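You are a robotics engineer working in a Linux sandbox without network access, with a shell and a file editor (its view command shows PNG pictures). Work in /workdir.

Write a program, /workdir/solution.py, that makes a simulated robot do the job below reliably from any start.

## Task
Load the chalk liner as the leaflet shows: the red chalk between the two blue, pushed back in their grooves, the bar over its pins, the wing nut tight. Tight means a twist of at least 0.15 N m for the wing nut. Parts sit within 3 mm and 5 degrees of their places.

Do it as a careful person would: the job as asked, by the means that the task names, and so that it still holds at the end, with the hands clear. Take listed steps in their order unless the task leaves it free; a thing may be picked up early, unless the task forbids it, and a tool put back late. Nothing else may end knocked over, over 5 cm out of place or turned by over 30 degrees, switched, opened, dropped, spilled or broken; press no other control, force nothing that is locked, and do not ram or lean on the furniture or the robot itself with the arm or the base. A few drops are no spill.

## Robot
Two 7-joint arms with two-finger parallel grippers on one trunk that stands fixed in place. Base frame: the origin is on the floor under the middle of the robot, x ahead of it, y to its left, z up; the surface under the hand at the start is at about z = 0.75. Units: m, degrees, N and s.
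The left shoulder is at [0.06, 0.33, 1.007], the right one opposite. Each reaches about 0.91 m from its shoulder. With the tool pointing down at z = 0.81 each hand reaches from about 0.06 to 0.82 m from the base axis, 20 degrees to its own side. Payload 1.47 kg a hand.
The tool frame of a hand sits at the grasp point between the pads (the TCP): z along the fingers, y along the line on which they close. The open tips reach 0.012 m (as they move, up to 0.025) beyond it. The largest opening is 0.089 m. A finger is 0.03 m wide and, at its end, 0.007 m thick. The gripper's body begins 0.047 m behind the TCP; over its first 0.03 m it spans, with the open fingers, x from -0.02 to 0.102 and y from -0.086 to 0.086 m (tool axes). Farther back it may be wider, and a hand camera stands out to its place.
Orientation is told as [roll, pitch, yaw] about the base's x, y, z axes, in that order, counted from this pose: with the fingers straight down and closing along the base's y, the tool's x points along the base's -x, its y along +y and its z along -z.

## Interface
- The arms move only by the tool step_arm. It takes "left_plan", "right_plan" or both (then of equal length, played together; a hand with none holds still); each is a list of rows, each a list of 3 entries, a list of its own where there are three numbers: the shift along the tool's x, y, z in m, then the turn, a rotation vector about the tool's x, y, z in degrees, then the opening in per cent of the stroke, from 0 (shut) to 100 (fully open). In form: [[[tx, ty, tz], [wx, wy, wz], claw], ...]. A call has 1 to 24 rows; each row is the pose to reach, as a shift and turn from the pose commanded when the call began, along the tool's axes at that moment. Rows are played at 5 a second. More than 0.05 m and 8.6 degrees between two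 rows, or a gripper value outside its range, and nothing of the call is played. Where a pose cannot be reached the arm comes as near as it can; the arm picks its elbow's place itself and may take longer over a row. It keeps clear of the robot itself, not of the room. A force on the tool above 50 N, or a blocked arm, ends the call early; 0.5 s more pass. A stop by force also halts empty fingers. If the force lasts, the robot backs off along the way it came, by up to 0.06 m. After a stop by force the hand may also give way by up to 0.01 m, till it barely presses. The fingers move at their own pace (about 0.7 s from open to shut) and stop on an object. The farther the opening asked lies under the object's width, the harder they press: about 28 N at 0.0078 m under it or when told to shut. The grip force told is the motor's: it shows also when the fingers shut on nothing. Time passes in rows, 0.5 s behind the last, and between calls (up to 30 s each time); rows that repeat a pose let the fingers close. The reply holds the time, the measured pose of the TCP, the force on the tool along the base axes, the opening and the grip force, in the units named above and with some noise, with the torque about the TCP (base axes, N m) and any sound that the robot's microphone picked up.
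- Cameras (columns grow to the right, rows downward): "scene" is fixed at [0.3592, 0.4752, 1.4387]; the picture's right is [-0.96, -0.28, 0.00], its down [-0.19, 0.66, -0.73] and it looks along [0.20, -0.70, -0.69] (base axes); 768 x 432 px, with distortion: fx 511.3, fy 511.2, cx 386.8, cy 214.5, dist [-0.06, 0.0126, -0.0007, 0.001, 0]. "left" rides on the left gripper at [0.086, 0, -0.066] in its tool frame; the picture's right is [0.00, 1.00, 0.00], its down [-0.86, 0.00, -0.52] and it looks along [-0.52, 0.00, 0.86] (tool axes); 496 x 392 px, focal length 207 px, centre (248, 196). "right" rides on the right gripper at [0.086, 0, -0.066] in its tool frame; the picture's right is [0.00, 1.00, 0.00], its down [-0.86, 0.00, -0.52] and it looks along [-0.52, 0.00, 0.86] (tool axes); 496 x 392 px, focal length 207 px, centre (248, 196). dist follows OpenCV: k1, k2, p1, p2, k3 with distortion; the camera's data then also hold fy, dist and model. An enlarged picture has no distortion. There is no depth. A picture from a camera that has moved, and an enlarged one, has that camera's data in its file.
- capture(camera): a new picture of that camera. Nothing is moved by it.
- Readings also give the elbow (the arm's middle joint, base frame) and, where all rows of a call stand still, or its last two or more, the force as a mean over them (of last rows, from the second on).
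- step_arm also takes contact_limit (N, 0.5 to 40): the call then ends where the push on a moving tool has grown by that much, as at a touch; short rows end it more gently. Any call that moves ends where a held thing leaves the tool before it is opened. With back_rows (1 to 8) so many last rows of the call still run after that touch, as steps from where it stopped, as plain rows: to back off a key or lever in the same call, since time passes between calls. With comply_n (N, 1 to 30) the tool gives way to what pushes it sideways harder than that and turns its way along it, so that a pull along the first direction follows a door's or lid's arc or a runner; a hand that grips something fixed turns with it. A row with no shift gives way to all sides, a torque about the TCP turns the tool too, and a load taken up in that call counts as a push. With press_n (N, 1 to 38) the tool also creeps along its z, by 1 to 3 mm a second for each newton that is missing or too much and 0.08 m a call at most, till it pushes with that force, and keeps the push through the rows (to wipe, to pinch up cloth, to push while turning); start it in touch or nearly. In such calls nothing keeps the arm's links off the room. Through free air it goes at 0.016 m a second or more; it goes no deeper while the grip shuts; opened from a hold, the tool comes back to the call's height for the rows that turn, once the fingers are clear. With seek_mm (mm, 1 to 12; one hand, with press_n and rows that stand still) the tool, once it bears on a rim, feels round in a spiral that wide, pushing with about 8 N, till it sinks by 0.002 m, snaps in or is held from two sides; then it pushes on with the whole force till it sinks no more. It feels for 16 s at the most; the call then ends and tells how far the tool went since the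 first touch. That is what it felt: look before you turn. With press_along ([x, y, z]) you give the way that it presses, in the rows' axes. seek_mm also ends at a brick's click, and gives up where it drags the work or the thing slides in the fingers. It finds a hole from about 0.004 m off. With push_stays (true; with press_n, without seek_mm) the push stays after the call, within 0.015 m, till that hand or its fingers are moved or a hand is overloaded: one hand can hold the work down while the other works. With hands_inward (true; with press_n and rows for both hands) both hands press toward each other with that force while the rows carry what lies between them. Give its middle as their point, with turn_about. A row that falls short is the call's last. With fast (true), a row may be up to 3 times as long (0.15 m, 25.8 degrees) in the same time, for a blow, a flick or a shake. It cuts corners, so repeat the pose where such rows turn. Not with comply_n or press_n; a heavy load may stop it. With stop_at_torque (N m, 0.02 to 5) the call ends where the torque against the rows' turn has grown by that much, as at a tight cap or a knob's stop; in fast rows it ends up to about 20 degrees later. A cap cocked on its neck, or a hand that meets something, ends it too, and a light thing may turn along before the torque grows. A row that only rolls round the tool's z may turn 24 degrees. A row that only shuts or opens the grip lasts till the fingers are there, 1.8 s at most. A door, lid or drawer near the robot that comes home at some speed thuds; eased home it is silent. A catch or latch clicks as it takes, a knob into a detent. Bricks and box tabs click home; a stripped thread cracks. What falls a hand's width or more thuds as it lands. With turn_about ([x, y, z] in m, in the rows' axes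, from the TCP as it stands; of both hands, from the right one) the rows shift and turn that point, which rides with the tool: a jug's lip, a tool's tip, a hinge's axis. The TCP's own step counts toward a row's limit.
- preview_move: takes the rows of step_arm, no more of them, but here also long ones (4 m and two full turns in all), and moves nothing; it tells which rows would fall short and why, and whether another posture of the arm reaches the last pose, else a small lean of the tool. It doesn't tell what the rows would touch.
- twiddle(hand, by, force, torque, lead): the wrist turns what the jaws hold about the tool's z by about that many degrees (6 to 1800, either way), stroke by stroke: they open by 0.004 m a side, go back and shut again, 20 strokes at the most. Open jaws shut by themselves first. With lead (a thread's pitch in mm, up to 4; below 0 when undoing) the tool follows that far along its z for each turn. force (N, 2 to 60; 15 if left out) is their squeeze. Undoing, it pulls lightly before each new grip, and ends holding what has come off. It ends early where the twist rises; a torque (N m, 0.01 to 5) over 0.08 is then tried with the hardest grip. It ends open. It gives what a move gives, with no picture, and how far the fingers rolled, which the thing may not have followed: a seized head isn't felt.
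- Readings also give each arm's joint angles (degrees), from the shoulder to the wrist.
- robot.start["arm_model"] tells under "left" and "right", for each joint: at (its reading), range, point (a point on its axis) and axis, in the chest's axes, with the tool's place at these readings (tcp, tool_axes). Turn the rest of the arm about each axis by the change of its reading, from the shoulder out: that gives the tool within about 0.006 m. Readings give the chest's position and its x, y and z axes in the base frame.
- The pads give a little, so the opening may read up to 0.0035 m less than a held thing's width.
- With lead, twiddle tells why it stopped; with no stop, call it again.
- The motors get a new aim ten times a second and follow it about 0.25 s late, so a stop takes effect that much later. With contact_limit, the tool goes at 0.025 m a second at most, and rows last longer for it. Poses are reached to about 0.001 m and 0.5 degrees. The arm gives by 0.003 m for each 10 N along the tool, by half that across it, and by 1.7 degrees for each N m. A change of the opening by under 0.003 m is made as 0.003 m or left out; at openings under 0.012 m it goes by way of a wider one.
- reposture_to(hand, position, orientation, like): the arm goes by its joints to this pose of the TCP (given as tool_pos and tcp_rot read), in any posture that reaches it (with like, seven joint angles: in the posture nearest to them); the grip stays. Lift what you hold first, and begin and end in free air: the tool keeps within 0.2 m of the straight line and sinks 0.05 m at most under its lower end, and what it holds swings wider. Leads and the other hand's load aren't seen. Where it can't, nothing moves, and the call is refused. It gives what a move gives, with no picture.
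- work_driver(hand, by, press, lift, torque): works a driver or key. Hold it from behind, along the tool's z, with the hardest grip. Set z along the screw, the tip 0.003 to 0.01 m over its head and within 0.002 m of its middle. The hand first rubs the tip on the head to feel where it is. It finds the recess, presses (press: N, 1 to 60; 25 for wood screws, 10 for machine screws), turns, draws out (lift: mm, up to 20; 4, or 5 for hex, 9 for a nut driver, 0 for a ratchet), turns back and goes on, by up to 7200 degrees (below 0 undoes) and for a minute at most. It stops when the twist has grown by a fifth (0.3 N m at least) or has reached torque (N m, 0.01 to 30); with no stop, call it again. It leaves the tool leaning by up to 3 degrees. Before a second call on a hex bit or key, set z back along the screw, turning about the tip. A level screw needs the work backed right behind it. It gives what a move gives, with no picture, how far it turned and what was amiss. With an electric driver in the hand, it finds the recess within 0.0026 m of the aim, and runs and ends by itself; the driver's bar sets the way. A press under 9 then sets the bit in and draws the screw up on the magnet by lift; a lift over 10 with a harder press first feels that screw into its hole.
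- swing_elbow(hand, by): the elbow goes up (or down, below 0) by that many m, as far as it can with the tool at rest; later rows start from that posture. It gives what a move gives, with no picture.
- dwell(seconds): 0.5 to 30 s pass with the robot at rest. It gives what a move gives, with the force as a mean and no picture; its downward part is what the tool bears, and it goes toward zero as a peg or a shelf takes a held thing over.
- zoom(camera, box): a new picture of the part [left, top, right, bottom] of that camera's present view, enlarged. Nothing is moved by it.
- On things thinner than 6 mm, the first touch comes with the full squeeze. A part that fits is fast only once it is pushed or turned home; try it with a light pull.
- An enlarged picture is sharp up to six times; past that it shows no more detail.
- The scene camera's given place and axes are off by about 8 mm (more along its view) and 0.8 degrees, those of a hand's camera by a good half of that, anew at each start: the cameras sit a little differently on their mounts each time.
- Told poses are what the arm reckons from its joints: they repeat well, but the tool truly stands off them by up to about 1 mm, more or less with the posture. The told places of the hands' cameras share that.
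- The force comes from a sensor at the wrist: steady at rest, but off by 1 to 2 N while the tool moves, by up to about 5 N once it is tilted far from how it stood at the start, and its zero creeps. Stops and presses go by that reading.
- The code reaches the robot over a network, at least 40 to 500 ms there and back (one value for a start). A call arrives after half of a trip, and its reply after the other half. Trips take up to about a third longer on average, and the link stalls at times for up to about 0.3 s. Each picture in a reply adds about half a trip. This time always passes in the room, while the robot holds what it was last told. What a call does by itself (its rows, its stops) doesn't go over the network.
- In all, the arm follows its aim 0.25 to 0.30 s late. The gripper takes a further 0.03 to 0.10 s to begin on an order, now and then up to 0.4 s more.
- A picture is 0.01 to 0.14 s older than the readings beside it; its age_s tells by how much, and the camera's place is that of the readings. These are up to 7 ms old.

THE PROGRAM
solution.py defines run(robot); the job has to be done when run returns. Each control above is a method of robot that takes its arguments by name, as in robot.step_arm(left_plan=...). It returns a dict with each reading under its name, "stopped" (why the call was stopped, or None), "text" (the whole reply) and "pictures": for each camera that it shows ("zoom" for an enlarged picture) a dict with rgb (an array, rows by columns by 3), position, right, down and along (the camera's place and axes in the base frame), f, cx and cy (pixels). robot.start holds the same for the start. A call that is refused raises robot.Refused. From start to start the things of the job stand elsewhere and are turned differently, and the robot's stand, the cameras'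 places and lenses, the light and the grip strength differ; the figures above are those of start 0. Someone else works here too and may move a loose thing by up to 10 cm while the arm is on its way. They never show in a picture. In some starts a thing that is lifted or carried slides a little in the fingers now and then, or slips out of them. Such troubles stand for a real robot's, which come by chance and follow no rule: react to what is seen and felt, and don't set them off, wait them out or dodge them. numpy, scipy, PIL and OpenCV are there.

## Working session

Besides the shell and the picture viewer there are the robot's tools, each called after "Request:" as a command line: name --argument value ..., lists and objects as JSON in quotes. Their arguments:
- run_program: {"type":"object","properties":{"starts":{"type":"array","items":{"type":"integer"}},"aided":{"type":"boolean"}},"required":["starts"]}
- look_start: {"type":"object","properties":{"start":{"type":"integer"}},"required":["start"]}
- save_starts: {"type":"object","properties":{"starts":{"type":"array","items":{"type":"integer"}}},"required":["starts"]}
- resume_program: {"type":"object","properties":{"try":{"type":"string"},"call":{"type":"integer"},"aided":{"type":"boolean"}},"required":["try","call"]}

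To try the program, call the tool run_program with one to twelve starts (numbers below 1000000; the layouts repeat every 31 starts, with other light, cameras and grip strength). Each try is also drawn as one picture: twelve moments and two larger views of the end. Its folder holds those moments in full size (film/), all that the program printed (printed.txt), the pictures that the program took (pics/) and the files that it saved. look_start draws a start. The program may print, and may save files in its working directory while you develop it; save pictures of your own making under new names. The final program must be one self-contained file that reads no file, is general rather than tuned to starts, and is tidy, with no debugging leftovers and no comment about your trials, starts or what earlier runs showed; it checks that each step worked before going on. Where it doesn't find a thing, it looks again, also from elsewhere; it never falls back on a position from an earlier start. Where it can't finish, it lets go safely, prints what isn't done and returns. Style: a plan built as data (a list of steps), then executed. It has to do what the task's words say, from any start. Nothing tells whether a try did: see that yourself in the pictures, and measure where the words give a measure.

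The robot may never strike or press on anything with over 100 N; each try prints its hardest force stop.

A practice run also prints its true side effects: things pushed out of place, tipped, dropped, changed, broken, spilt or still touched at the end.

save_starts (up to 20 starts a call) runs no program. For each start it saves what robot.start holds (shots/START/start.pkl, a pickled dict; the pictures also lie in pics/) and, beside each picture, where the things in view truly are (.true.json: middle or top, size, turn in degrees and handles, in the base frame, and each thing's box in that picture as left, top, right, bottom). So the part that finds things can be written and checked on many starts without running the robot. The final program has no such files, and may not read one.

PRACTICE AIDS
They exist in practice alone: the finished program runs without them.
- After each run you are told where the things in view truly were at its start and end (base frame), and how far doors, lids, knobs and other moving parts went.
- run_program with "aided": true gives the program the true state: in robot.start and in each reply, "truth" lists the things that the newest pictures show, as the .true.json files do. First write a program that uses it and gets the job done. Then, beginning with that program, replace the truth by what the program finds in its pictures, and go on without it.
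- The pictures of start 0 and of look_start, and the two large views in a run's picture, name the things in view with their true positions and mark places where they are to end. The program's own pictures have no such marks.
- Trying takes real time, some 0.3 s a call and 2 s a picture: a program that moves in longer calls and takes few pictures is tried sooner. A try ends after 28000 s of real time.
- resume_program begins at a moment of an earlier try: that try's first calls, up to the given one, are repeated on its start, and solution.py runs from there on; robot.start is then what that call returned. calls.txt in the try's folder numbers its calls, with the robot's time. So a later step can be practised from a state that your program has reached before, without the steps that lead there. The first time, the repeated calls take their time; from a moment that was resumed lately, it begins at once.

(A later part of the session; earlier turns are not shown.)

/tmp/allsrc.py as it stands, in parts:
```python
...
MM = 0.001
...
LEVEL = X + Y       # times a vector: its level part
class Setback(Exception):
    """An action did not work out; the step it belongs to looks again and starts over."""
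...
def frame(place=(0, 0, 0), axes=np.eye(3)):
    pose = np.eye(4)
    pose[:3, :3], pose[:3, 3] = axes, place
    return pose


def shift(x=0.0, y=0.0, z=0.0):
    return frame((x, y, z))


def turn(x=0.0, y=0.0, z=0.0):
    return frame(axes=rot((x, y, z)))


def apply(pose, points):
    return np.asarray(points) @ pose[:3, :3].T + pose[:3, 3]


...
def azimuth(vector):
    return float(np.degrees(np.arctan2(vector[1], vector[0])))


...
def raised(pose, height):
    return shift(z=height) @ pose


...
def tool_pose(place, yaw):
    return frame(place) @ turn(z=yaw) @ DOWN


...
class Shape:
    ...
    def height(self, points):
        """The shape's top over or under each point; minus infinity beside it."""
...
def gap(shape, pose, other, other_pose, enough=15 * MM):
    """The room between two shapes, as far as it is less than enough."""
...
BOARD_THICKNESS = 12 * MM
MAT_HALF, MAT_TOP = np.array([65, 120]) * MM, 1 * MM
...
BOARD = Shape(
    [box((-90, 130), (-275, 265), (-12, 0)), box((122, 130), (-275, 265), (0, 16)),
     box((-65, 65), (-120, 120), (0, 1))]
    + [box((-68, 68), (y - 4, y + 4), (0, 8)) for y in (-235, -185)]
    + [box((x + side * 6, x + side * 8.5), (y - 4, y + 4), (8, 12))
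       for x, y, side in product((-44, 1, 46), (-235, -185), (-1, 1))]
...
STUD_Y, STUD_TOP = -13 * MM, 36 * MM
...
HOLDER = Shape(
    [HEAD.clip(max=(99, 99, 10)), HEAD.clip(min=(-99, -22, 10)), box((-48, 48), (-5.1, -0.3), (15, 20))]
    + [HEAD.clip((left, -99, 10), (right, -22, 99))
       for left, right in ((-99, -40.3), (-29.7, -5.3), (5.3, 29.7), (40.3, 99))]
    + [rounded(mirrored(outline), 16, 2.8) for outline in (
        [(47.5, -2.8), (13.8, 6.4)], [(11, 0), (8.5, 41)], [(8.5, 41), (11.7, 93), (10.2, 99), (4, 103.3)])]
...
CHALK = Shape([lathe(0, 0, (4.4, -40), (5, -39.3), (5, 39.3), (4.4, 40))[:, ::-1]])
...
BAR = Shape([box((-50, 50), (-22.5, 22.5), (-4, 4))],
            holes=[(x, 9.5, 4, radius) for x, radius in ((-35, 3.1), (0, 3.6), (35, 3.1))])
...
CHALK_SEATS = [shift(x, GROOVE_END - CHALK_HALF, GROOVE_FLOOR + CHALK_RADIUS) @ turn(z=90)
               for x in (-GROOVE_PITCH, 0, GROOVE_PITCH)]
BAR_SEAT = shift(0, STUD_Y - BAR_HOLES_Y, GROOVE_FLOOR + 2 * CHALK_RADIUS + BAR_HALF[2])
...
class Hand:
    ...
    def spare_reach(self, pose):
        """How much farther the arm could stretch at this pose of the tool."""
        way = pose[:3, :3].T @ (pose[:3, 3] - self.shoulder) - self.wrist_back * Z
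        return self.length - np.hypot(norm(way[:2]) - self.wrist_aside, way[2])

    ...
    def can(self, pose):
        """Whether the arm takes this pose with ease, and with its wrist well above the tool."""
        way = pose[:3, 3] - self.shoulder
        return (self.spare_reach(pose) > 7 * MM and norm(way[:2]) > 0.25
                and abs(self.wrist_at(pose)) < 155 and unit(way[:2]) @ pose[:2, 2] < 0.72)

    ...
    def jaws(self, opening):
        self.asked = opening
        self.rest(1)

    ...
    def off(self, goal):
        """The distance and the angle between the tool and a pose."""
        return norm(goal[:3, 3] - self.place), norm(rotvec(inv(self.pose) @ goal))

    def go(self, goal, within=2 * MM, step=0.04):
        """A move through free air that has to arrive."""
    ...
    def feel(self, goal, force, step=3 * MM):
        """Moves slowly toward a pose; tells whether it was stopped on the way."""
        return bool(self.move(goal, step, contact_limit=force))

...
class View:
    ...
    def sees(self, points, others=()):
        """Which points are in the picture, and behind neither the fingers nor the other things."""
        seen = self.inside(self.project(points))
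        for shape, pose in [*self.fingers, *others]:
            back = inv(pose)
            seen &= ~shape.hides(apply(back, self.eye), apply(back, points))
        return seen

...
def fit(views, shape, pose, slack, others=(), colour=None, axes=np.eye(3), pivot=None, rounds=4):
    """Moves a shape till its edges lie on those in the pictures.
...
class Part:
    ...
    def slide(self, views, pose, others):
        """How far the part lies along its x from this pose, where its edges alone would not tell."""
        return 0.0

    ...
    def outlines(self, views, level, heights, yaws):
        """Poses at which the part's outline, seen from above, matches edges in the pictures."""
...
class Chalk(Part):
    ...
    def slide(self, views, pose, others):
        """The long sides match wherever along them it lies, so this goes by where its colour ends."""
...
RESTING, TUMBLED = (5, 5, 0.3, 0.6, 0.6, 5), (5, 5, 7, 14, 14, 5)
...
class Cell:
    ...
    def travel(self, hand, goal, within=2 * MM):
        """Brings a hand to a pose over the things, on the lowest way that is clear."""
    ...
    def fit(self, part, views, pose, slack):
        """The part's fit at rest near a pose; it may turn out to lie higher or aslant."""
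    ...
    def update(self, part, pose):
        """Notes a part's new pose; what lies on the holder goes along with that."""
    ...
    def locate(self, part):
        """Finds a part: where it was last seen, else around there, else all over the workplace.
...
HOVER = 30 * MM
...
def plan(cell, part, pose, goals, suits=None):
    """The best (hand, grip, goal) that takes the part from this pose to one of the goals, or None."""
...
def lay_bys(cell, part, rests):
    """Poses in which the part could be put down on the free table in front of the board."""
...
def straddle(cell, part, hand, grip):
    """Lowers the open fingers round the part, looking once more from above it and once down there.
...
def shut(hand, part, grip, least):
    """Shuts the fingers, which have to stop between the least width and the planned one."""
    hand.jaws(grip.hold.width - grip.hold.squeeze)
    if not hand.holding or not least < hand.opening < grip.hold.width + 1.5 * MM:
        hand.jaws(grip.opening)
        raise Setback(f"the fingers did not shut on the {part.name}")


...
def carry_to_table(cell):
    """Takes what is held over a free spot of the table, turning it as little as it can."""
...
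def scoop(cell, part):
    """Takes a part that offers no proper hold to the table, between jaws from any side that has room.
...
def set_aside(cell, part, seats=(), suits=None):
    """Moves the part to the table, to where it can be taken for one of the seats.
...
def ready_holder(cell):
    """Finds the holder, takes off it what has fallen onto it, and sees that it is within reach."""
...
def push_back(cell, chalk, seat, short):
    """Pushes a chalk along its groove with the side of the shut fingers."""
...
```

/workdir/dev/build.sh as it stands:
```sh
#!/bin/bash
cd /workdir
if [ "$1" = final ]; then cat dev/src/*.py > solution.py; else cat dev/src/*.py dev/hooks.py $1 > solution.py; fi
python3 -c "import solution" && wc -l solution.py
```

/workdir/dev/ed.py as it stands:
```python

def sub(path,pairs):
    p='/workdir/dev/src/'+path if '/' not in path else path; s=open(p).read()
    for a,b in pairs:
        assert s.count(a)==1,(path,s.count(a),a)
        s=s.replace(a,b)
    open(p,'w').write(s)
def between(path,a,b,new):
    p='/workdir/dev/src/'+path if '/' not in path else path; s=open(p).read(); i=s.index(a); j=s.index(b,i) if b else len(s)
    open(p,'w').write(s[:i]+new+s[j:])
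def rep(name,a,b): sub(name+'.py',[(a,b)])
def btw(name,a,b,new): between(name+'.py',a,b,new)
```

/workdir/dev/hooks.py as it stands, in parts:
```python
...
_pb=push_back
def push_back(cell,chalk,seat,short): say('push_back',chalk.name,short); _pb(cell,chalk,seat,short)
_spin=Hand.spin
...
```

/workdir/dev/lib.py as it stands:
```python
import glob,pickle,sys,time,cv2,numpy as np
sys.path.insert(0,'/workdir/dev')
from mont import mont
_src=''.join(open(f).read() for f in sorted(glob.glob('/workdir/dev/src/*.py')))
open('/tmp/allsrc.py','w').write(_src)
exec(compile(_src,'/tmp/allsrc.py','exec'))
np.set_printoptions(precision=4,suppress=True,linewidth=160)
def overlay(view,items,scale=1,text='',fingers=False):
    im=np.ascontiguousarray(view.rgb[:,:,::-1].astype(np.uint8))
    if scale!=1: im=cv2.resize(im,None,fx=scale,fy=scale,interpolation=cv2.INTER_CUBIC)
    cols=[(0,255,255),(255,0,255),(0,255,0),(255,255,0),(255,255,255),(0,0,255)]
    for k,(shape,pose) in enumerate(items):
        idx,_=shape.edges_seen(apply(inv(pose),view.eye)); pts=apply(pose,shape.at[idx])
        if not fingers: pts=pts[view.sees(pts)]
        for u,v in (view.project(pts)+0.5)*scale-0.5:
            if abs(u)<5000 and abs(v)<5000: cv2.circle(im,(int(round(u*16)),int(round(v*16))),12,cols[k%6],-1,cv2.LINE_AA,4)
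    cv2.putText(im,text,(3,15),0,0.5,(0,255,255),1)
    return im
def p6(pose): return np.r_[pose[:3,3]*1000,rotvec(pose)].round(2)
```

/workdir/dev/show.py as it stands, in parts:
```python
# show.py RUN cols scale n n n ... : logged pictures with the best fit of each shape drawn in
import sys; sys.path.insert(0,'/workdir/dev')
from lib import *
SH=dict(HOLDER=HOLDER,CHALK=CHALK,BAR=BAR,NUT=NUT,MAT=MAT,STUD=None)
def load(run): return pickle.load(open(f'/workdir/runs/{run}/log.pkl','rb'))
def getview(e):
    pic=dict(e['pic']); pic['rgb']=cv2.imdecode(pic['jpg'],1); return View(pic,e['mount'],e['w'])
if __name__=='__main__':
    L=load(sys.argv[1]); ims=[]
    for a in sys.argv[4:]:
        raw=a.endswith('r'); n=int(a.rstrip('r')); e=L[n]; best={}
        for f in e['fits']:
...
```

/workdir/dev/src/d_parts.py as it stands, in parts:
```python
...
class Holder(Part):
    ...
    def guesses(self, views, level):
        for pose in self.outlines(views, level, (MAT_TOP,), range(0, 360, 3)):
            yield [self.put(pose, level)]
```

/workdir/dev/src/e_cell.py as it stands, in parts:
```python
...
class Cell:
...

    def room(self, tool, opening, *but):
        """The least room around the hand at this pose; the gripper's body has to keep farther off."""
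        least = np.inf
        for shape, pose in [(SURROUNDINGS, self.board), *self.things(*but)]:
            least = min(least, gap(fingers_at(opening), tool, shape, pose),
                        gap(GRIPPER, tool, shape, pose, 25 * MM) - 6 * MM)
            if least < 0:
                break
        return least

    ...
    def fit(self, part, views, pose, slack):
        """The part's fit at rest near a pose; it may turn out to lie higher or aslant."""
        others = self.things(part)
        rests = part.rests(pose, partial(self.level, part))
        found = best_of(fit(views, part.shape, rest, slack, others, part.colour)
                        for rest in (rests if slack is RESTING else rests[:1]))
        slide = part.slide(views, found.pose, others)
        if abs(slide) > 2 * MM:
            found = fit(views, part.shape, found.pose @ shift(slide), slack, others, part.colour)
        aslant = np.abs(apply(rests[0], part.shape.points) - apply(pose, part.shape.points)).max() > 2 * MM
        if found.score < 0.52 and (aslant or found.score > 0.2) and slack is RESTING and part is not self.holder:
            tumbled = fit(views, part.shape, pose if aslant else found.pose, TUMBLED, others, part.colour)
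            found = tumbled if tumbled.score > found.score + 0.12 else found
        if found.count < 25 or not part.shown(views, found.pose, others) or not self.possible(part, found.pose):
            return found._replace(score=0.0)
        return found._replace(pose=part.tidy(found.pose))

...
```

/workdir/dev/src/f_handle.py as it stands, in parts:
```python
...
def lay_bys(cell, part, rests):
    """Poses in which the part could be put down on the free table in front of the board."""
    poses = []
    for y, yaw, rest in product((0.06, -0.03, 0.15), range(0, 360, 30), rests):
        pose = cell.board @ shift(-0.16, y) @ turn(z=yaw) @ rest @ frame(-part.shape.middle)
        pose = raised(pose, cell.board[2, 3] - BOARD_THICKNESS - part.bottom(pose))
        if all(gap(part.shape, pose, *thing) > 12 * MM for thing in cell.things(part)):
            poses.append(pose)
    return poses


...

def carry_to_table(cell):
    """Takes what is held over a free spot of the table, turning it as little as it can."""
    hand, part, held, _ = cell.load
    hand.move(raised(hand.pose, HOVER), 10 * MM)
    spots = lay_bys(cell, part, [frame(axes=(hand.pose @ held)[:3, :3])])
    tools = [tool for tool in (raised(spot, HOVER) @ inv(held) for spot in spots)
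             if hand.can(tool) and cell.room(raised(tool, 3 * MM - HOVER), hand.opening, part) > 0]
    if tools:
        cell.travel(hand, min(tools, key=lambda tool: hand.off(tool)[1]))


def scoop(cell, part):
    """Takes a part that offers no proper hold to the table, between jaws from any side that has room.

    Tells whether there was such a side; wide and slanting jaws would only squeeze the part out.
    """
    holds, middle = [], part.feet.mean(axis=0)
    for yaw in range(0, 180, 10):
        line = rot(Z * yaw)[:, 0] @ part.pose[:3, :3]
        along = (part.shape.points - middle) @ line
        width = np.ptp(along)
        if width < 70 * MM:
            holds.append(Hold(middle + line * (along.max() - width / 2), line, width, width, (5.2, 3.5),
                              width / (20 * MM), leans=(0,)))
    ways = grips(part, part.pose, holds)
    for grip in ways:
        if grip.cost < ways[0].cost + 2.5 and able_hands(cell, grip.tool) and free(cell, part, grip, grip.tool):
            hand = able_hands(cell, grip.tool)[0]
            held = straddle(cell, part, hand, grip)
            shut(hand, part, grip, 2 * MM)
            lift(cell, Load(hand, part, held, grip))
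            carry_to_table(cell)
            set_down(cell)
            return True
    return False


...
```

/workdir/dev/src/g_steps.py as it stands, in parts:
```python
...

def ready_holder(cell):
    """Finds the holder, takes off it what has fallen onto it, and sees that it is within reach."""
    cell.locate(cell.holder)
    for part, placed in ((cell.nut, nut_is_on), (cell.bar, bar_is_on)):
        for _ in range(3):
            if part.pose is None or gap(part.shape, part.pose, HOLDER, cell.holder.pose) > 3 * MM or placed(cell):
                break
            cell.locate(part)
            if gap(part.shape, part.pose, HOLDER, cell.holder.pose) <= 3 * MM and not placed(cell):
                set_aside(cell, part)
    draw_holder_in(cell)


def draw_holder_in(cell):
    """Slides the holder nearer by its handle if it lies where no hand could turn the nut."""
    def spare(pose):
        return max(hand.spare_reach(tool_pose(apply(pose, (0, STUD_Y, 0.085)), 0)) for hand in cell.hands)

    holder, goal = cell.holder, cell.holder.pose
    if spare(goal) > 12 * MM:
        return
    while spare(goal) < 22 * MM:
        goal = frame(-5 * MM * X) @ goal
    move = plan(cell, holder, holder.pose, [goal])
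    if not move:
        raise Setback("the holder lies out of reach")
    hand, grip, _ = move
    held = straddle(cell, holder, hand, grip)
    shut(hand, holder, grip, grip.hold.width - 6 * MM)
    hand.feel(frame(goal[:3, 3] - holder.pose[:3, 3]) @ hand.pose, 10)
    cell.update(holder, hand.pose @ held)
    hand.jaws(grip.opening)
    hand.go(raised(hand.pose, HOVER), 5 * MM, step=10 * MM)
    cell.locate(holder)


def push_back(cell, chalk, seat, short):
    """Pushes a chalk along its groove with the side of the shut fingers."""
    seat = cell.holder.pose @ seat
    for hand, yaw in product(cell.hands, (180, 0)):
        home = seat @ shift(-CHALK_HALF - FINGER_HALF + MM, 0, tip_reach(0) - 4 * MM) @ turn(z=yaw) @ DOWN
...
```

```bash
cd /workdir; python3 - <<'E'
import sys; sys.path.insert(0,'dev')
from ed import *
rep('e_cell','''        if found.score < 0.52 and (aslant or found.score > 0.2) and slack is RESTING and part is not self.holder:
''','''        poor = found.score < 0.52 and (aslant or found.score > 0.2) and part is not self.holder
        if slack is RESTING and (poor or (part in (self.holder, self.bar) and self.overhangs(part, found.pose))):
''')
rep('e_cell','''    def room(self, tool, opening, *but):''','''    def overhangs(self, part, pose):
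        """Whether the part stands out over the board's edge, where it may have tipped."""
        points = apply(inv(self.board) @ pose, part.shape.points)[:, :2]
        return np.maximum(BOARD.low[:2] - points, points - BOARD.high[:2]).max() > 5 * MM

    def room(self, tool, opening, *but):''')
rep('d_parts','for pose in self.outlines(views, level, (MAT_TOP,), range(0, 360, 3)):','for pose in self.outlines(views, level, (MAT_TOP, -BOARD_THICKNESS / 2), range(0, 360, 3)):')
rep('f_handle','product((0.06, -0.03, 0.15), range(0, 360, 30), rests)','product((0.06, -0.03, 0.15, -0.13), range(0, 360, 30), rests)')
btw('f_handle','def carry_to_table(cell):','def scoop(cell, part):','''def carry_to_table(cell):
    """Takes what is held over a free spot of the table, turning it as little as it can.

    It keeps far from the mat's middle, as the holder may just have been moved from there.
    """
    hand, part, held, _ = cell.load
    hand.move(raised(hand.pose, HOVER), 10 * MM)
    spots = lay_bys(cell, part, [frame(axes=(hand.pose @ held)[:3, :3])])
    tools = [tool for tool in (raised(spot, HOVER) @ inv(held) for spot in spots)
             if hand.can(tool) and cell.room(raised(tool, 3 * MM - HOVER), hand.opening, part) > 0]
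    if tools:
        cell.travel(hand, min(tools, key=lambda tool: hand.off(tool)[1] * MM - norm((tool @ held - cell.board)[:2, 3])))


''')
btw('g_steps','def ready_holder(cell):','def push_back(','''def ready_holder(cell):
    """Finds the holder, takes off it what has fallen onto it, and sees that it lies well."""
    cell.locate(cell.holder)
    for part, placed in ((cell.nut, nut_is_on), (cell.bar, bar_is_on)):
        for _ in range(3):
            if part.pose is None or gap(part.shape, part.pose, HOLDER, cell.holder.pose) > 3 * MM or placed(cell):
                break
            cell.locate(part)
            if gap(part.shape, part.pose, HOLDER, cell.holder.pose) <= 3 * MM and not placed(cell):
                set_aside(cell, part)
    if cell.overhangs(cell.holder, cell.holder.pose):
        move_holder(cell, raised(cell.board, MAT_TOP), 6 * MM)
    elif reach_at_stud(cell, cell.holder.pose) < 12 * MM:
        move_holder(cell, cell.holder.pose, 0)
    if cell.overhangs(cell.holder, cell.holder.pose) or reach_at_stud(cell, cell.holder.pose) < 10 * MM:
        raise Setback("the holder does not lie on the board within reach")


def reach_at_stud(cell, pose):
    """How much reach a hand has to spare over the stud with the holder at this pose."""
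    return max(hand.spare_reach(tool_pose(apply(pose, (0, STUD_Y, 0.085)), 0)) for hand in cell.hands)


def move_holder(cell, goal, height):
    """Takes the holder by its handle to a pose, or as much nearer as it has to be, lifted by that height."""
    holder = cell.holder
    while reach_at_stud(cell, goal) < 22 * MM:
        goal = frame(-5 * MM * X) @ goal
    move = plan(cell, holder, holder.pose, [goal])
    if not move:
        raise Setback("no hand can take the holder")
    hand, grip, _ = move
    held = straddle(cell, holder, hand, grip)
    shut(hand, holder, grip, grip.hold.width - 6 * MM)
    if height:
        level = shift(*holder.pose[:2, 3], goal[2, 3]) @ turn(z=azimuth(holder.pose[:3, 0]))
        for pose in (level, goal):
            hand.feel(raised(pose, height) @ inv(held), 10)
        hand.feel(raised(hand.pose, -height - MM), 3, step=2 * MM)
    else:
        hand.feel(frame((goal - holder.pose)[:3, 3] * LEVEL) @ hand.pose, 10)
    cell.update(holder, hand.pose @ held)
    hand.jaws(grip.opening)
    hand.go(raised(hand.pose, HOVER), 5 * MM, step=10 * MM)
    cell.locate(holder)


''')
E
dev/build.sh; awk 'length>120 {print FILENAME": "FNR": "length}' dev/src/*.py
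```

```text
2057 solution.py
```

Request:
run_program --starts '[19]' --aided true

```text
start 19: the program ran to its end; ended at 688 s after 536 calls; force stops 0; side effects: none; picture: runs/036_start19/film.png
truly, at the start (base frame, m): blue chalk middle [0.626, -0.235, 0.775], turned -90.0 degrees; red chalk middle [0.581, -0.235, 0.775], turned -90.0 degrees; blue chalk middle [0.671, -0.235, 0.775], turned -90.0 degrees; clamp bar middle [0.62, 0.17, 0.774], turned 180.0 degrees; wing nut middle [0.715, 0.17, 0.771], turned -90.0 degrees; liner holder middle [0.625, -0.008, 0.781], turned 180.0 degrees; liner parts board middle [0.645, -0.03, 0.764], turned -90.0 degrees; stationery drawer middle [0.414, 0.05, 0.637], slid to 0.0 (shut 0.0, open 0.27); index card middle [0.71, 0.37, 0.751], turned -87.0 degrees
truly, at the end (base frame, m): blue chalk middle [0.593, -0.115, 0.775], turned 88.0 degrees; red chalk middle [0.628, -0.09, 0.778], turned 88.0 degrees; blue chalk middle [0.663, -0.091, 0.778], turned 88.0 degrees; clamp bar middle [0.63, -0.05, 0.787], turned 179.0 degrees; wing nut middle [0.63, -0.041, 0.804], turned -157.0 degrees; manila folder cover middle [0.776, -0.521, 0.759], turned to -0.0 degrees (shut 0.0, open 182.0); white-clipped folder cover middle [0.789, -0.508, 0.766], turned to -0.0 degrees (shut 0.0, open 182.0); navy folder cover middle [0.777, -0.548, 0.754], turned to -0.0 degrees (shut 0.0, open 182.0); navy folder middle [0.782, -0.535, 0.752], turned -97.0 degrees; white-clipped folder middle [0.795, -0.495, 0.763], turned -98.0 degrees; rubber stamp middle [0.81, 0.38, 0.789], turned -85.0 degrees; cleaning drawer middle [0.413, -0.75, 0.637], slid to 0.0 (shut 0.0, open 0.27)
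truly, parts that move: stationery drawer slides from 0 (shut) to 270 (open) mm: 0 at the start, 0 to 0 on the way, 0 at the end; manila folder cover turns from 0 (shut) to 182 (open) degrees: -0 at the start, -0 to -0 on the way, -0 at the end; white-clipped folder cover turns from 0 (shut) to 182 (open) degrees: -0 at the start, -0 to -0 on the way, -0 at the end; navy folder cover turns from 0 (shut) to 182 (open) degrees: -0 at the start, -0 to -0 on the way, -0 at the end; cleaning drawer slides from 0 (shut) to 270 (open) mm: 0 at the start, 0 to 0 on the way, 0 at the end
[ 0.52  0.44 -0.01] 0.5
done: the holder found and clear
[ 672.8] == seat_chalk (2,)
[ 672.8]   on_holder blue chalk [-0.23 -0.61 -0.06] 1.2
[ 674.4]   see holder #165 score 0.71 n 366 moved [ 0.3 -0.5  0. ] at 630.1 -29.0 764.1 -0.3 0.4 -1.5
[ 674.4]   see blue chalk #165 True score 0.76 n 82 moved [ 0. -0. -0.] at 663.3 -92.5 779.1 -0.0 0.0 87.3
[ 674.4]   on_holder blue chalk [-0.21 -0.66 -0.1 ] 1.2
done: a blue chalk back in the far groove
[ 674.4] == seat_chalk (1,)
[ 674.4]   on_holder red chalk [-0.68 -0.2  -0.26] 0.4
[ 675.8]   see holder #166 score 0.73 n 371 moved [ 0.1 -0.1 -0.1] at 630.2 -29.1 763.9 -0.2 0.4 -1.5
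[ 675.8]   see red chalk #166 True score 0.78 n 76 moved [ 0. -0. -0.] at 628.0 -91.2 778.9 0.0 -0.0 88.1
[ 675.8]   on_holder red chalk [-0.68 -0.22 -0.28] 0.5
done: the red chalk back in the middle groove
[ 675.8] == seat_chalk (0,)
[ 675.8]   on_holder blue chalk [  0.3  -21.01  -0.38] 4.8
[ 677.4]   see holder #167 score 0.72 n 391 moved [-0.4  0.3  0.1] at 629.8 -28.8 764.0 -0.2 0.4 -1.5
[ 677.4]   see blue chalk #167 True score 0.63 n 100 moved [-0.2  0.7 -0.1] at 593.3 -110.4 779.0 0.0 -0.0 93.2
[ 677.4]   on_holder blue chalk [  0.45 -20.6   -0.59] 4.7
[ 677.4]   on_holder blue chalk [  0.45 -20.6   -0.59] 4.7
[ 679.2]   confirm blue chalk #168 True best 0.62 593.6 -115.8 779.0 0.0 -0.0 90.2
[ 679.2]   on_holder blue chalk [  0.93 -25.91  -0.62] 1.7
[ 680.9]   see holder #169 score 0.68 n 387 moved [ 0.3 -0.1  0.1] at 630.1 -28.9 764.1 -0.3 0.4 -1.5
[ 680.9]   see blue chalk #169 True score 0.64 n 100 moved [-0.1  5.3  0.1] at 593.5 -110.5 779.1 0.0 -0.0 93.3
[ 680.9]   on_holder blue chalk [  0.41 -20.58  -0.73] 4.8
[ 680.9]   on_holder bar [ 0.52  0.44 -0.01] 0.5
[ 680.9]   on_holder wing nut [0.   0.   3.98] 24.0
[ 682.7]   see holder #170 score 0.65 n 367 moved [-0.7  0.1 -0. ] at 629.4 -28.8 764.1 -0.7 0.5 -1.4
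[ 682.7]   on_holder wing nut [0.   0.   3.98] 24.0
[ 682.7]   on_stud #171 True score 0.58 n 211 0.4 -0.7 4.8 -0.2 0.1 24.6 h 3.94 holder 629.4 -28.8 764.1 -0.7 0.5 -1.4
  setback: the blue chalk is out of its groove under the screwed-on bar
[ 682.7] == make_safe ()
[ 682.7] == hands_clear ()
NOT DONE: a blue chalk back in the near groove; the bar over its pins; the chalks still right back; the wing nut on its thread; the wing nut run half way down; the loose chalks not crept out; the wing nut run down; the chalks right back before they are clamped; the wing nut tight; every part seen in its place; the hands clear
```

```bash
cd /workdir; f=runs/036_start19/printed.txt; grep -nE "setback|^done|pick|push_back|spin|STOP" $f | cut -c1-215 | sed -n '12,90p'; grep -n "on_holder .*chalk" $f | awk -F'[][]' '$2>430 && $2<560' | cut -c1-100 | head -40
```

```text
20:done: the holder found and clear
23:[ 103.2] pick blue chalk right cost 0.61 w 10.0 tool [ 670.9 -189.6  793.9] z [ 0.  0. -1.] x [-0.01 -1.    0.  ] held 46.0 -0.0 18.3 -0.0 180.0 0.0 [-11.  38.  32.  84. -22.  64. 106.]
41:done: a blue chalk back in the far groove
44:[ 142.8] pick red chalk right cost 0.61 w 10.0 tool [ 581.  -189.9  793.9] z [ 0.  0. -1.] x [-0.01 -1.    0.  ] held 46.0 0.0 18.3 -0.0 -180.0 -0.0 [-58.  33.  72. 115. -37.  60. -28.]
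60:done: the red chalk back in the middle groove
63:[ 181.4] pick blue chalk right cost 0.61 w 10.0 tool [ 626.6 -190.1  793.9] z [ 0.  0. -1.] x [-0.01 -1.    0.  ] held 46.0 0.0 18.4 0.0 179.8 -0.0 [-49.  41.  67. 104. -42.  65. -27.]
72:  setback: the blue chalk has left the fingers
74:[ 210.3] STOP right stopped in row 4 (right hand): the held thing left the tool; the commanded pose is now the measured one at [ 590.8 -138.8  837.2] F [ 0.1  0.  -0.1] M [0.   0.01 0.01]
78:done: the holder found and clear
84:done: a blue chalk back in the far groove
90:done: the red chalk back in the middle groove
103:[ 226.6] pick blue chalk right cost 0.00 w 10.0 tool [ 592.2 -123.1  797.2] z [ 0.  0. -1.] x [-0.03  1.    0.  ] held 28.0 -0.0 18.3 -180.0 0.0 0.1 [-33.  36.  66. 107. -37.  62.   7.]
119:done: a blue chalk back in the near groove
122:[ 262.2] pick bar left cost 0.00 w 45.0 tool [620.5 169.1 791.7] z [ 0.  0. -1.] x [-1.    0.01  0.  ] held 0.0 -0.0 16.7 -0.0 -180.0 -0.0 [-112.   48.  112.  117.  -43.   87.  -78.]
130:[ 295.5] STOP left stopped in row 11 (left hand): the force on the tool changed by as much as was asked; the commanded pose now l at [627.  -48.8 807.6] F [-0.3 -0.2  0.5] M [-0.01 -0.03  0.01]
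136:done: the bar over its pins
150:done: the chalks still right back
153:[ 308.6] pick wing nut left cost 0.00 w 2.8 tool [716.1 168.3 797.3] z [-0. -0. -1.] x [ 0.01 -1.    0.  ] held 0.1 0.0 34.7 -0.0 -179.8 0.0 [-21.  63.  63.  62. -53.  82. -68.]
162:[ 334.6] STOP left stopped in row 8 (left hand): the force on the tool changed by as much as was asked; the commanded pose now li at [626.4 -38.8 833.5] F [ 0.1 -0.2  0.5] M [-0.11  0.04 -0.01]
164:[ 336.7]   spin 50 {'press_n': 4, 'stop_at_torque': 0.12} wrist -118 -> -70 moved [ 1.3 -0.8 -0.3] z 833.2 F [-1.5  1.2  4.2] M [0.05 0.08 0.01] w 2.7
173:done: the wing nut on its thread
176:[ 347.9]   spin -1 {} wrist -70 -> -70 moved [-0.1  0.  -0.2] z 833.3 F [-0.2 -0.2  0.1] M [ 0.01  0.01 -0.01] w 50.0
180:[ 356.6]   spin 180 {'press_n': 12, 'stop_at_torque': 0.12} wrist -70 -> 105 moved [ 1.1  0.  -0.3] z 832.5 F [-2.1  3.  10.7] M [ 0.15 -0.08  0.02] w 2.7
183:[ 363.0]   spin -180 {} wrist 105 -> -68 moved [ 0.9  0.3 -0.3] z 834.6 F [ 0.  -0.4  0.2] M [0.03 0.03 0.  ] w 49.5
187:[ 371.6]   spin 180 {'press_n': 12, 'stop_at_torque': 0.12} wrist -69 -> 105 moved [ 0.5  0.  -0.4] z 832.2 F [-2.1  4.4 11. ] M [0.1  0.12 0.02] w 2.7
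190:[ 379.1]   spin -180 {} wrist 105 -> -67 moved [0.  0.5 0.1] z 836.2 F [-0.3 -0.1  0.1] M [-0.01 -0.01 -0.01] w 49.5
194:[ 387.4]   spin 180 {'press_n': 12, 'stop_at_torque': 0.12} wrist -67 -> 106 moved [ 0.3  0.  -0.5] z 832.4 F [-3.2  4.  12.6] M [0.13 0.14 0.01] w 2.7
197:[ 393.8]   spin -180 {} wrist 106 -> -65 moved [-0.4 -0.5  0.3] z 835.5 F [-0.2 -0.2  0.3] M [-0.01 -0.01 -0.02] w 50.0
201:[ 403.3]   spin 180 {'press_n': 12, 'stop_at_torque': 0.12} wrist -65 -> 106 moved [ 1.8  0.4 -0.5] z 830.6 F [-0.5  2.8 11. ] M [0.14 0.01 0.  ] w 2.7
204:[ 411.0]   spin -180 {} wrist 106 -> -64 moved [ 0.3 -0.3  0.1] z 834.4 F [-0.1 -0.3  0.4] M [ 0.03 -0.01 -0.03] w 49.5
208:[ 420.3]   spin 180 {'press_n': 12, 'stop_at_torque': 0.12} wrist -64 -> 106 moved [-0.1 -0.3 -0.6] z 831.2 F [-3.8  2.2 10.5] M [0.09 0.06 0.02] w 2.7
211:done: the wing nut run half way down
217:[ 428.1] push_back blue chalk 0.012727134268608192
223:[ 453.8] push_back blue chalk 0.016637648568483293
228:[ 468.1] push_back blue chalk 0.016772774700543808
229:  setback: the blue chalk is not back in its groove
241:done: the holder found and clear
247:[ 489.9] push_back blue chalk 0.015110779756231027
252:done: a blue chalk back in the far groove
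258:[ 506.7] push_back red chalk 0.0068395776118030105
263:done: the red chalk back in the middle groove
269:[ 521.8] push_back blue chalk 0.01725406434074772
274:[ 536.6] push_back blue chalk 0.017065481959062823
279:[ 552.4] push_back blue chalk 0.01714490472747586
291:  setback: the blue chalk is out of its groove under the screwed-on bar
303:done: the holder found and clear
309:done: a blue chalk back in the far groove
315:done: the red chalk back in the middle groove
332:  setback: the blue chalk is out of its groove under the screwed-on bar
344:done: the holder found and clear
350:done: a blue chalk back in the far groove
356:done: the red chalk back in the middle groove
373:  setback: the blue chalk is out of its groove under the screwed-on bar
385:done: the holder found and clear
391:done: a blue chalk back in the far groove
397:done: the red chalk back in the middle groove
414:  setback: the blue chalk is out of its groove under the screwed-on bar
426:done: the holder found and clear
432:done: a blue chalk back in the far groove
438:done: the red chalk back in the middle groove
455:  setback: the blue chalk is out of its groove under the screwed-on bar
467:done: the holder found and clear
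473:done: a blue chalk back in the far groove
479:done: the red chalk back in the middle groove
496:  setback: the blue chalk is out of its groove under the screwed-on bar
508:done: the holder found and clear
514:done: a blue chalk back in the far groove
520:done: the red chalk back in the middle groove
537:  setback: the blue chalk is out of its groove under the screwed-on bar
549:done: the holder found and clear
555:done: a blue chalk back in the far groove
561:done: the red chalk back in the middle groove
578:  setback: the blue chalk is out of its groove under the screwed-on bar
219:[ 451.5]   on_holder blue chalk [ 0.  0. -0.] 0.0
222:[ 453.8]   on_holder blue chalk [  0.04 -16.64  -0.4 ] 1.7
224:[ 464.7]   on_holder blue chalk [-0.  0.  0.] 0.0
227:[ 468.1]   on_holder blue chalk [ -0.07 -16.77  -0.49] 2.0
243:[ 488.0]   on_holder blue chalk [ 0.13 -1.05 -0.36] 0.7
246:[ 489.9]   on_holder blue chalk [ -0.48 -15.11  -0.05] 1.0
248:[ 502.1]   on_holder blue chalk [-0. -0.  0.] 0.0
251:[ 504.8]   on_holder blue chalk [-0.28 -0.65 -0.35] 0.6
254:[ 504.8]   on_holder red chalk [ 0.17 -0.8  -0.22] 0.5
257:[ 506.7]   on_holder red chalk [-0.56 -6.84 -0.46] 0.7
259:[ 517.3]   on_holder red chalk [0. 0. 0.] 0.0
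262:[ 520.0]   on_holder red chalk [-0.38 -0.22 -0.44] 0.7
265:[ 520.0]   on_holder blue chalk [0. 0. 0.] 0.0
268:[ 521.8]   on_holder blue chalk [  0.14 -17.25  -0.43] 3.3
270:[ 534.3]   on_holder blue chalk [-0.  0.  0.] 0.0
273:[ 536.6]   on_holder blue chalk [  0.12 -17.07  -0.37] 2.0
275:[ 549.5]   on_holder blue chalk [-0.  0.  0.] 0.0
278:[ 552.4]   on_holder blue chalk [  0.06 -17.14  -0.39] 2.2
```

```bash
cd /workdir; f=runs/036_start19/printed.txt; sed -n '211,230p;264,291p' $f | cut -c1-200; grep -n "" runs/036_start19/calls.txt | awk '{print}' | sed -n '1,3p'; awk '$0 ~ /42[0-9]\.|43[0-9]\.|44[0-9]\.|45[0-9]\./' runs/036_start19/calls.txt | cut -c1-150 | head -30
```

```text
done: the wing nut run half way down
[ 425.3] == check_chalks ()
[ 425.3]   on_holder blue chalk [-0.11 -0.65  0.03] 0.4
[ 428.1]   see holder #76 score 0.78 n 320 moved [ 1.3 -0.1 -0.1] at 629.8 -30.4 763.7 -0.2 -0.3 -0.7
[ 428.1]   see blue chalk #76 True score 0.82 n 73 moved [ -0.1 -12.1  -0. ] at 593.7 -104.7 778.7 -0.0 0.0 89.1
[ 428.1]   on_holder blue chalk [ -0.1  -12.73  -0.05] 0.3
[ 428.1] push_back blue chalk 0.012727134268608192
[ 438.3]   reposture left [-49.6, -10.8, 24.0, 120.7, 4.9, 69.3, -117.7] -> [-112.0, 48.6, 112.4, 117.5, -44.0, 87.0, -77.4]
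[ 451.5]   on_holder blue chalk [ 0.  0. -0.] 0.0
[ 453.8]   see holder #77 score 0.65 n 331 moved [0.8 0.5 0.1] at 630.6 -30.0 763.8 -0.3 -0.1 -1.5
[ 453.8]   see blue chalk #77 True score 0.73 n 90 moved [ -0.4 -16.6  -0.3] at 593.6 -107.6 778.8 -0.0 0.0 90.2
[ 453.8]   on_holder blue chalk [  0.04 -16.64  -0.4 ] 1.7
[ 453.8] push_back blue chalk 0.016637648568483293
[ 464.7]   on_holder blue chalk [-0.  0.  0.] 0.0
[ 468.1]   see holder #78 score 0.71 n 302 moved [0.  0.3 0. ] at 630.7 -29.6 763.8 -0.4 -0.1 -1.5
[ 468.1]   see blue chalk #78 True score 0.73 n 85 moved [ -0.5 -16.8  -0.4] at 593.6 -107.4 778.8 -0.0 0.0 90.5
[ 468.1]   on_holder blue chalk [ -0.07 -16.77  -0.49] 2.0
[ 468.1] push_back blue chalk 0.016772774700543808
  setback: the blue chalk is not back in its groove
[ 480.9] == make_safe ()
[ 520.0] == seat_chalk (0,)
[ 520.0]   on_holder blue chalk [0. 0. 0.] 0.0
[ 521.8]   see holder #87 score 0.75 n 296 moved [-0.  -0.4 -0.1] at 630.2 -29.2 763.7 -0.3 0.0 -1.5
[ 521.8]   see blue chalk #87 True score 0.73 n 85 moved [ -0.3 -17.3  -0.3] at 593.4 -107.4 778.7 -0.0 0.0 91.9
[ 521.8]   on_holder blue chalk [  0.14 -17.25  -0.43] 3.3
[ 521.8] push_back blue chalk 0.01725406434074772
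[ 534.3]   on_holder blue chalk [-0.  0.  0.] 0.0
[ 536.6]   see holder #88 score 0.71 n 292 moved [ 0.3 -0.  -0. ] at 630.5 -29.2 763.7 -0.3 -0.0 -1.6
[ 536.6]   see blue chalk #88 True score 0.74 n 90 moved [ -0.4 -17.1  -0.3] at 593.4 -107.2 778.7 -0.0 0.0 90.4
[ 536.6]   on_holder blue chalk [  0.12 -17.07  -0.37] 2.0
[ 536.6] push_back blue chalk 0.017065481959062823
[ 549.5]   on_holder blue chalk [-0.  0.  0.] 0.0
[ 552.4]   see holder #89 score 0.70 n 291 moved [ 0.  -0.1  0. ] at 630.5 -29.4 763.7 -0.3 -0.0 -1.6
[ 552.4]   see blue chalk #89 True score 0.73 n 91 moved [ -0.4 -17.1  -0.3] at 593.4 -107.4 778.7 -0.0 0.0 90.6
[ 552.4]   on_holder blue chalk [  0.06 -17.14  -0.39] 2.2
[ 552.4] push_back blue chalk 0.01714490472747586
[ 563.8]   on_holder blue chalk [-0.  0.  0.] 0.0
[ 567.8]   confirm blue chalk #91 True best 0.71 593.3 -110.2 778.7 0.0 -0.0 88.7
[ 567.8]   on_holder blue chalk [  0.09 -19.91  -0.41] 0.5
[ 569.5]   see holder #92 score 0.74 n 328 moved [-0.2 -0.2 -0. ] at 630.4 -29.6 763.7 -0.2 0.2 -1.5
[ 569.5]   see blue chalk #92 True score 0.71 n 92 moved [ 0.2  1.8 -0. ] at 593.5 -108.4 778.7 0.0 -0.0 92.4
[ 569.5]   on_holder blue chalk [  0.19 -17.85  -0.46] 3.9
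[ 569.5]   on_holder bar [ 0.51 -0.2   0.22] 0.4
[ 569.5]   on_holder wing nut [0.   0.   3.99] 24.8
[ 571.2]   see holder #93 score 0.72 n 436 moved [-0.5  0.5  0.1] at 629.9 -29.1 763.8 -0.8 0.1 -1.5
[ 571.2]   on_holder wing nut [ 0.   -0.    3.99] 24.8
[ 571.2]   on_stud #94 True score 0.64 n 213 0.4 -0.1 4.9 1.1 -0.9 24.6 h 4.61 holder 629.9 -29.1 763.8 -0.8 0.1 -1.5
  setback: the blue chalk is out of its groove under the screwed-on bar
1:1 3.2 s step_arm
2:2 7.5 s reposture_to
3:3 11.5 s step_arm
292 420.3 s step_arm
293 421.6 s step_arm
294 423.0 s step_arm
295 424.4 s step_arm
296 425.3 s step_arm
297 426.3 s step_arm
298 428.1 s step_arm
299 428.3 s zoom
300 429.7 s step_arm
301 431.9 s step_arm
302 435.5 s step_arm
303 438.3 s reposture_to
304 441.9 s step_arm
305 443.6 s step_arm
306 446.6 s step_arm
307 449.5 s step_arm
308 450.6 s step_arm
309 451.5 s step_arm
310 452.5 s step_arm
311 453.8 s step_arm
312 454.0 s zoom
313 455.6 s step_arm
314 456.6 s step_arm
315 459.3 s step_arm
```

```bash
cd /workdir; python3 dev/show.py 036_start19 2 1.3 76r 77r 77 91r 168r 169r && echo ok
```

```text
ok
```

View /workdir/pics/a.png

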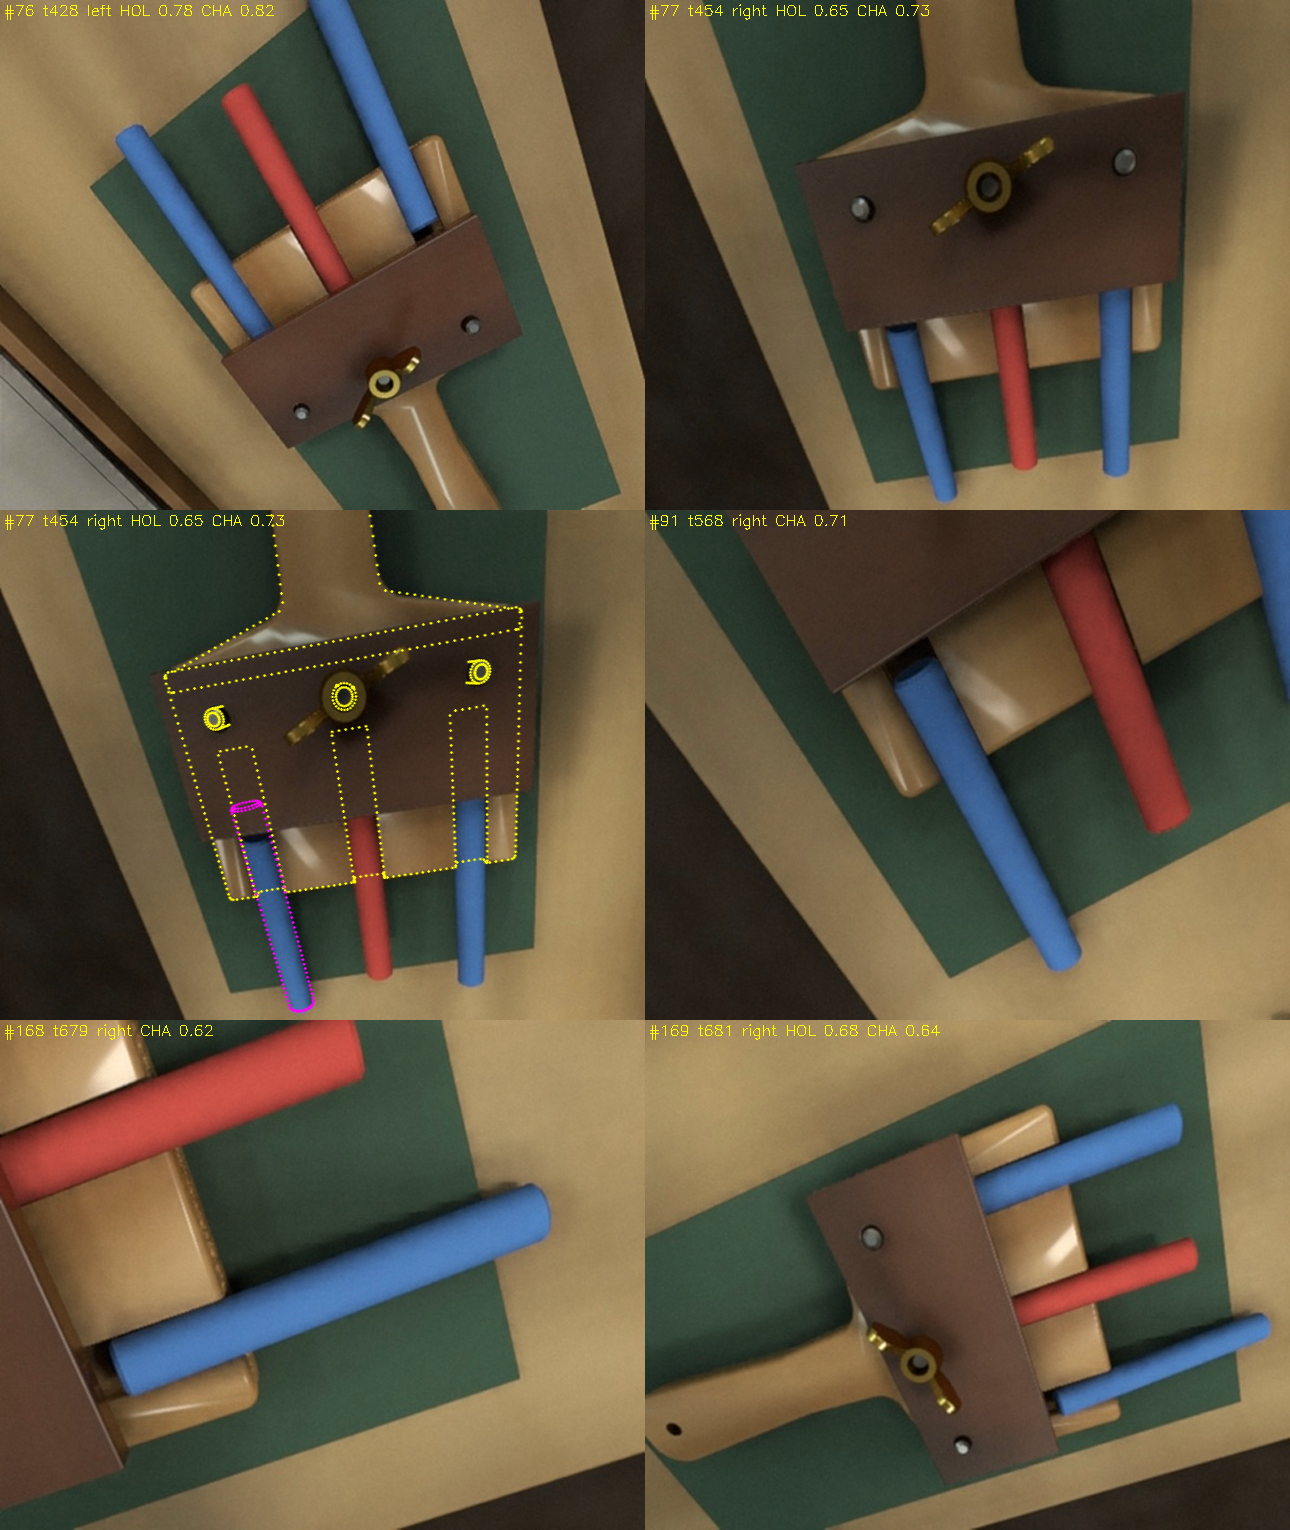

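```bash
cd /workdir; for d in runs/03[3-6]_*; do echo "$d $(grep -m1 -E 'pick wing nut' $d/printed.txt | awk '{print $6}' ) last:$(grep -E 'STOP.*torque' $d/printed.txt | tail -1 | awk '{print $4}') push: $(grep push_back $d/printed.txt | awk '{printf "%s%.0f ", substr($4,1,1), $6*1000}')"; done
cat > dev/t_creep.py <<'E'
import sys; sys.path.insert(0,'/workdir/dev')
from show import *
run=sys.argv[1]; L=load(run); t0,t1=float(sys.argv[2]),float(sys.argv[3])
for n,e in enumerate(L):
    fs=[f for f in e['fits'] if f[0]=='HOLDER']
    if not fs or not t0<e['t']<t1: continue
    H=max(fs,key=lambda f:f[4])[3]; v=getview(e); out=[]
    others=[(BAR,H@BAR_SEAT)]
    for k,c in enumerate((Chalk('b',blue),Chalk('r',red),Chalk('b',blue))):
        p=H@CHALK_SEATS[k]
        end=v.sees(apply(p,np.array([(-0.045,0,0),(-0.055,0,0)])),others).all()
        s=c.slide([v],p,others)
        f=fit([v],CHALK,p@shift(s),RESTING,others,c.colour)
        out.append('%6.1f%s'%((inv(p)@f.pose)[0,3]*1000,' ' if end else '?'))
    print(n,'%.0f'%e['t'],e['side'],*out)
E
python3 dev/t_creep.py 036_start19 285 430; echo; python3 dev/t_creep.py 034_start2 300 450
```

```text
runs/033_start1 left last:stopped push: b1 b11 r5 r4 r8 r17 c0 
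runs/033_start14 left last:right push: 
runs/033_start16 left last:left push: 
runs/033_start17  last: push: 
runs/033_start4 left last:left push: 
runs/033_start9 left last:right push: b2 r2 b3 b2 
runs/034_start17 left last:stopped push: 
runs/034_start2 left last:right push: b11 r14 b20 
runs/034_start3 left last:right push: b2 b2 
runs/034_start5 left last:right push: b2 r1 
runs/034_start7 left last:right push: b2 r2 b1 
runs/034_start8 left last:right push: 
runs/035_start10 left last:right push: 
runs/035_start11 left last:right push: 
runs/035_start12 left last:right push: 
runs/035_start13 left last:right push: b1 
runs/035_start15 left last:left push: b2 
runs/035_start19  last: push: 
runs/035_start20 left last:right push: b2 r2 b2 
runs/036_start19 left last: push: b13 b17 b17 b15 r7 b17 b17 b17 
52 287 left   -0.5    -0.3    -0.8 
53 290 left   -0.6    -0.5    -0.9 
54 301 left   -0.7?   -0.7    -1.0 
55 302 left   -0.6?   -0.7    -1.0 
56 304 left   -0.7?   -0.7    -1.0 
57 305 left   -0.7?   -0.7    -1.0 
62 326 left    0.9?   -0.1?    0.3 
63 329 left    1.2?    0.0?    0.4 
64 346 left   -0.0?   -6.8   -15.2 
66 349 left   -0.0?   -6.9   -15.3 
68 364 left   -0.0?   -7.8   -15.3 
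70 380 left   -0.0?   -7.0   -15.2 
72 395 left   -0.0?   -7.3   -15.4 
74 412 left   -0.0?   -7.1   -15.2 
76 428 left  -26.1?   -7.1   -15.0 

53 316 left   -0.5?    0.1    -0.3 
54 319 left   -0.5    -0.2    -0.2 
55 321 left   -0.4    -0.2    -0.2 
56 322 left   -0.4    -0.2    -0.3 
57 324 left   -0.4    -0.2    -0.3 
58 325 left   -0.5    -0.2    -0.4 
59 327 left   -0.4    -0.2    -0.2 
60 328 left   -0.5    -0.3    -0.3 
61 330 left   -0.5    -0.3    -0.3 
66 359 right   -0.4    -0.1    -0.3 
67 362 right   -0.4    -0.2    -0.1 
68 376 right    0.0?  -13.2   -19.7 
70 378 right   -0.0?  -13.1   -19.7 
72 395 right    0.0?  -13.4   -19.8 
74 413 right    0.0?  -13.8   -20.0 
76 432 right    0.0?  -13.2   -19.8 
78 448 right  -10.5   -13.7   -11.9?
```

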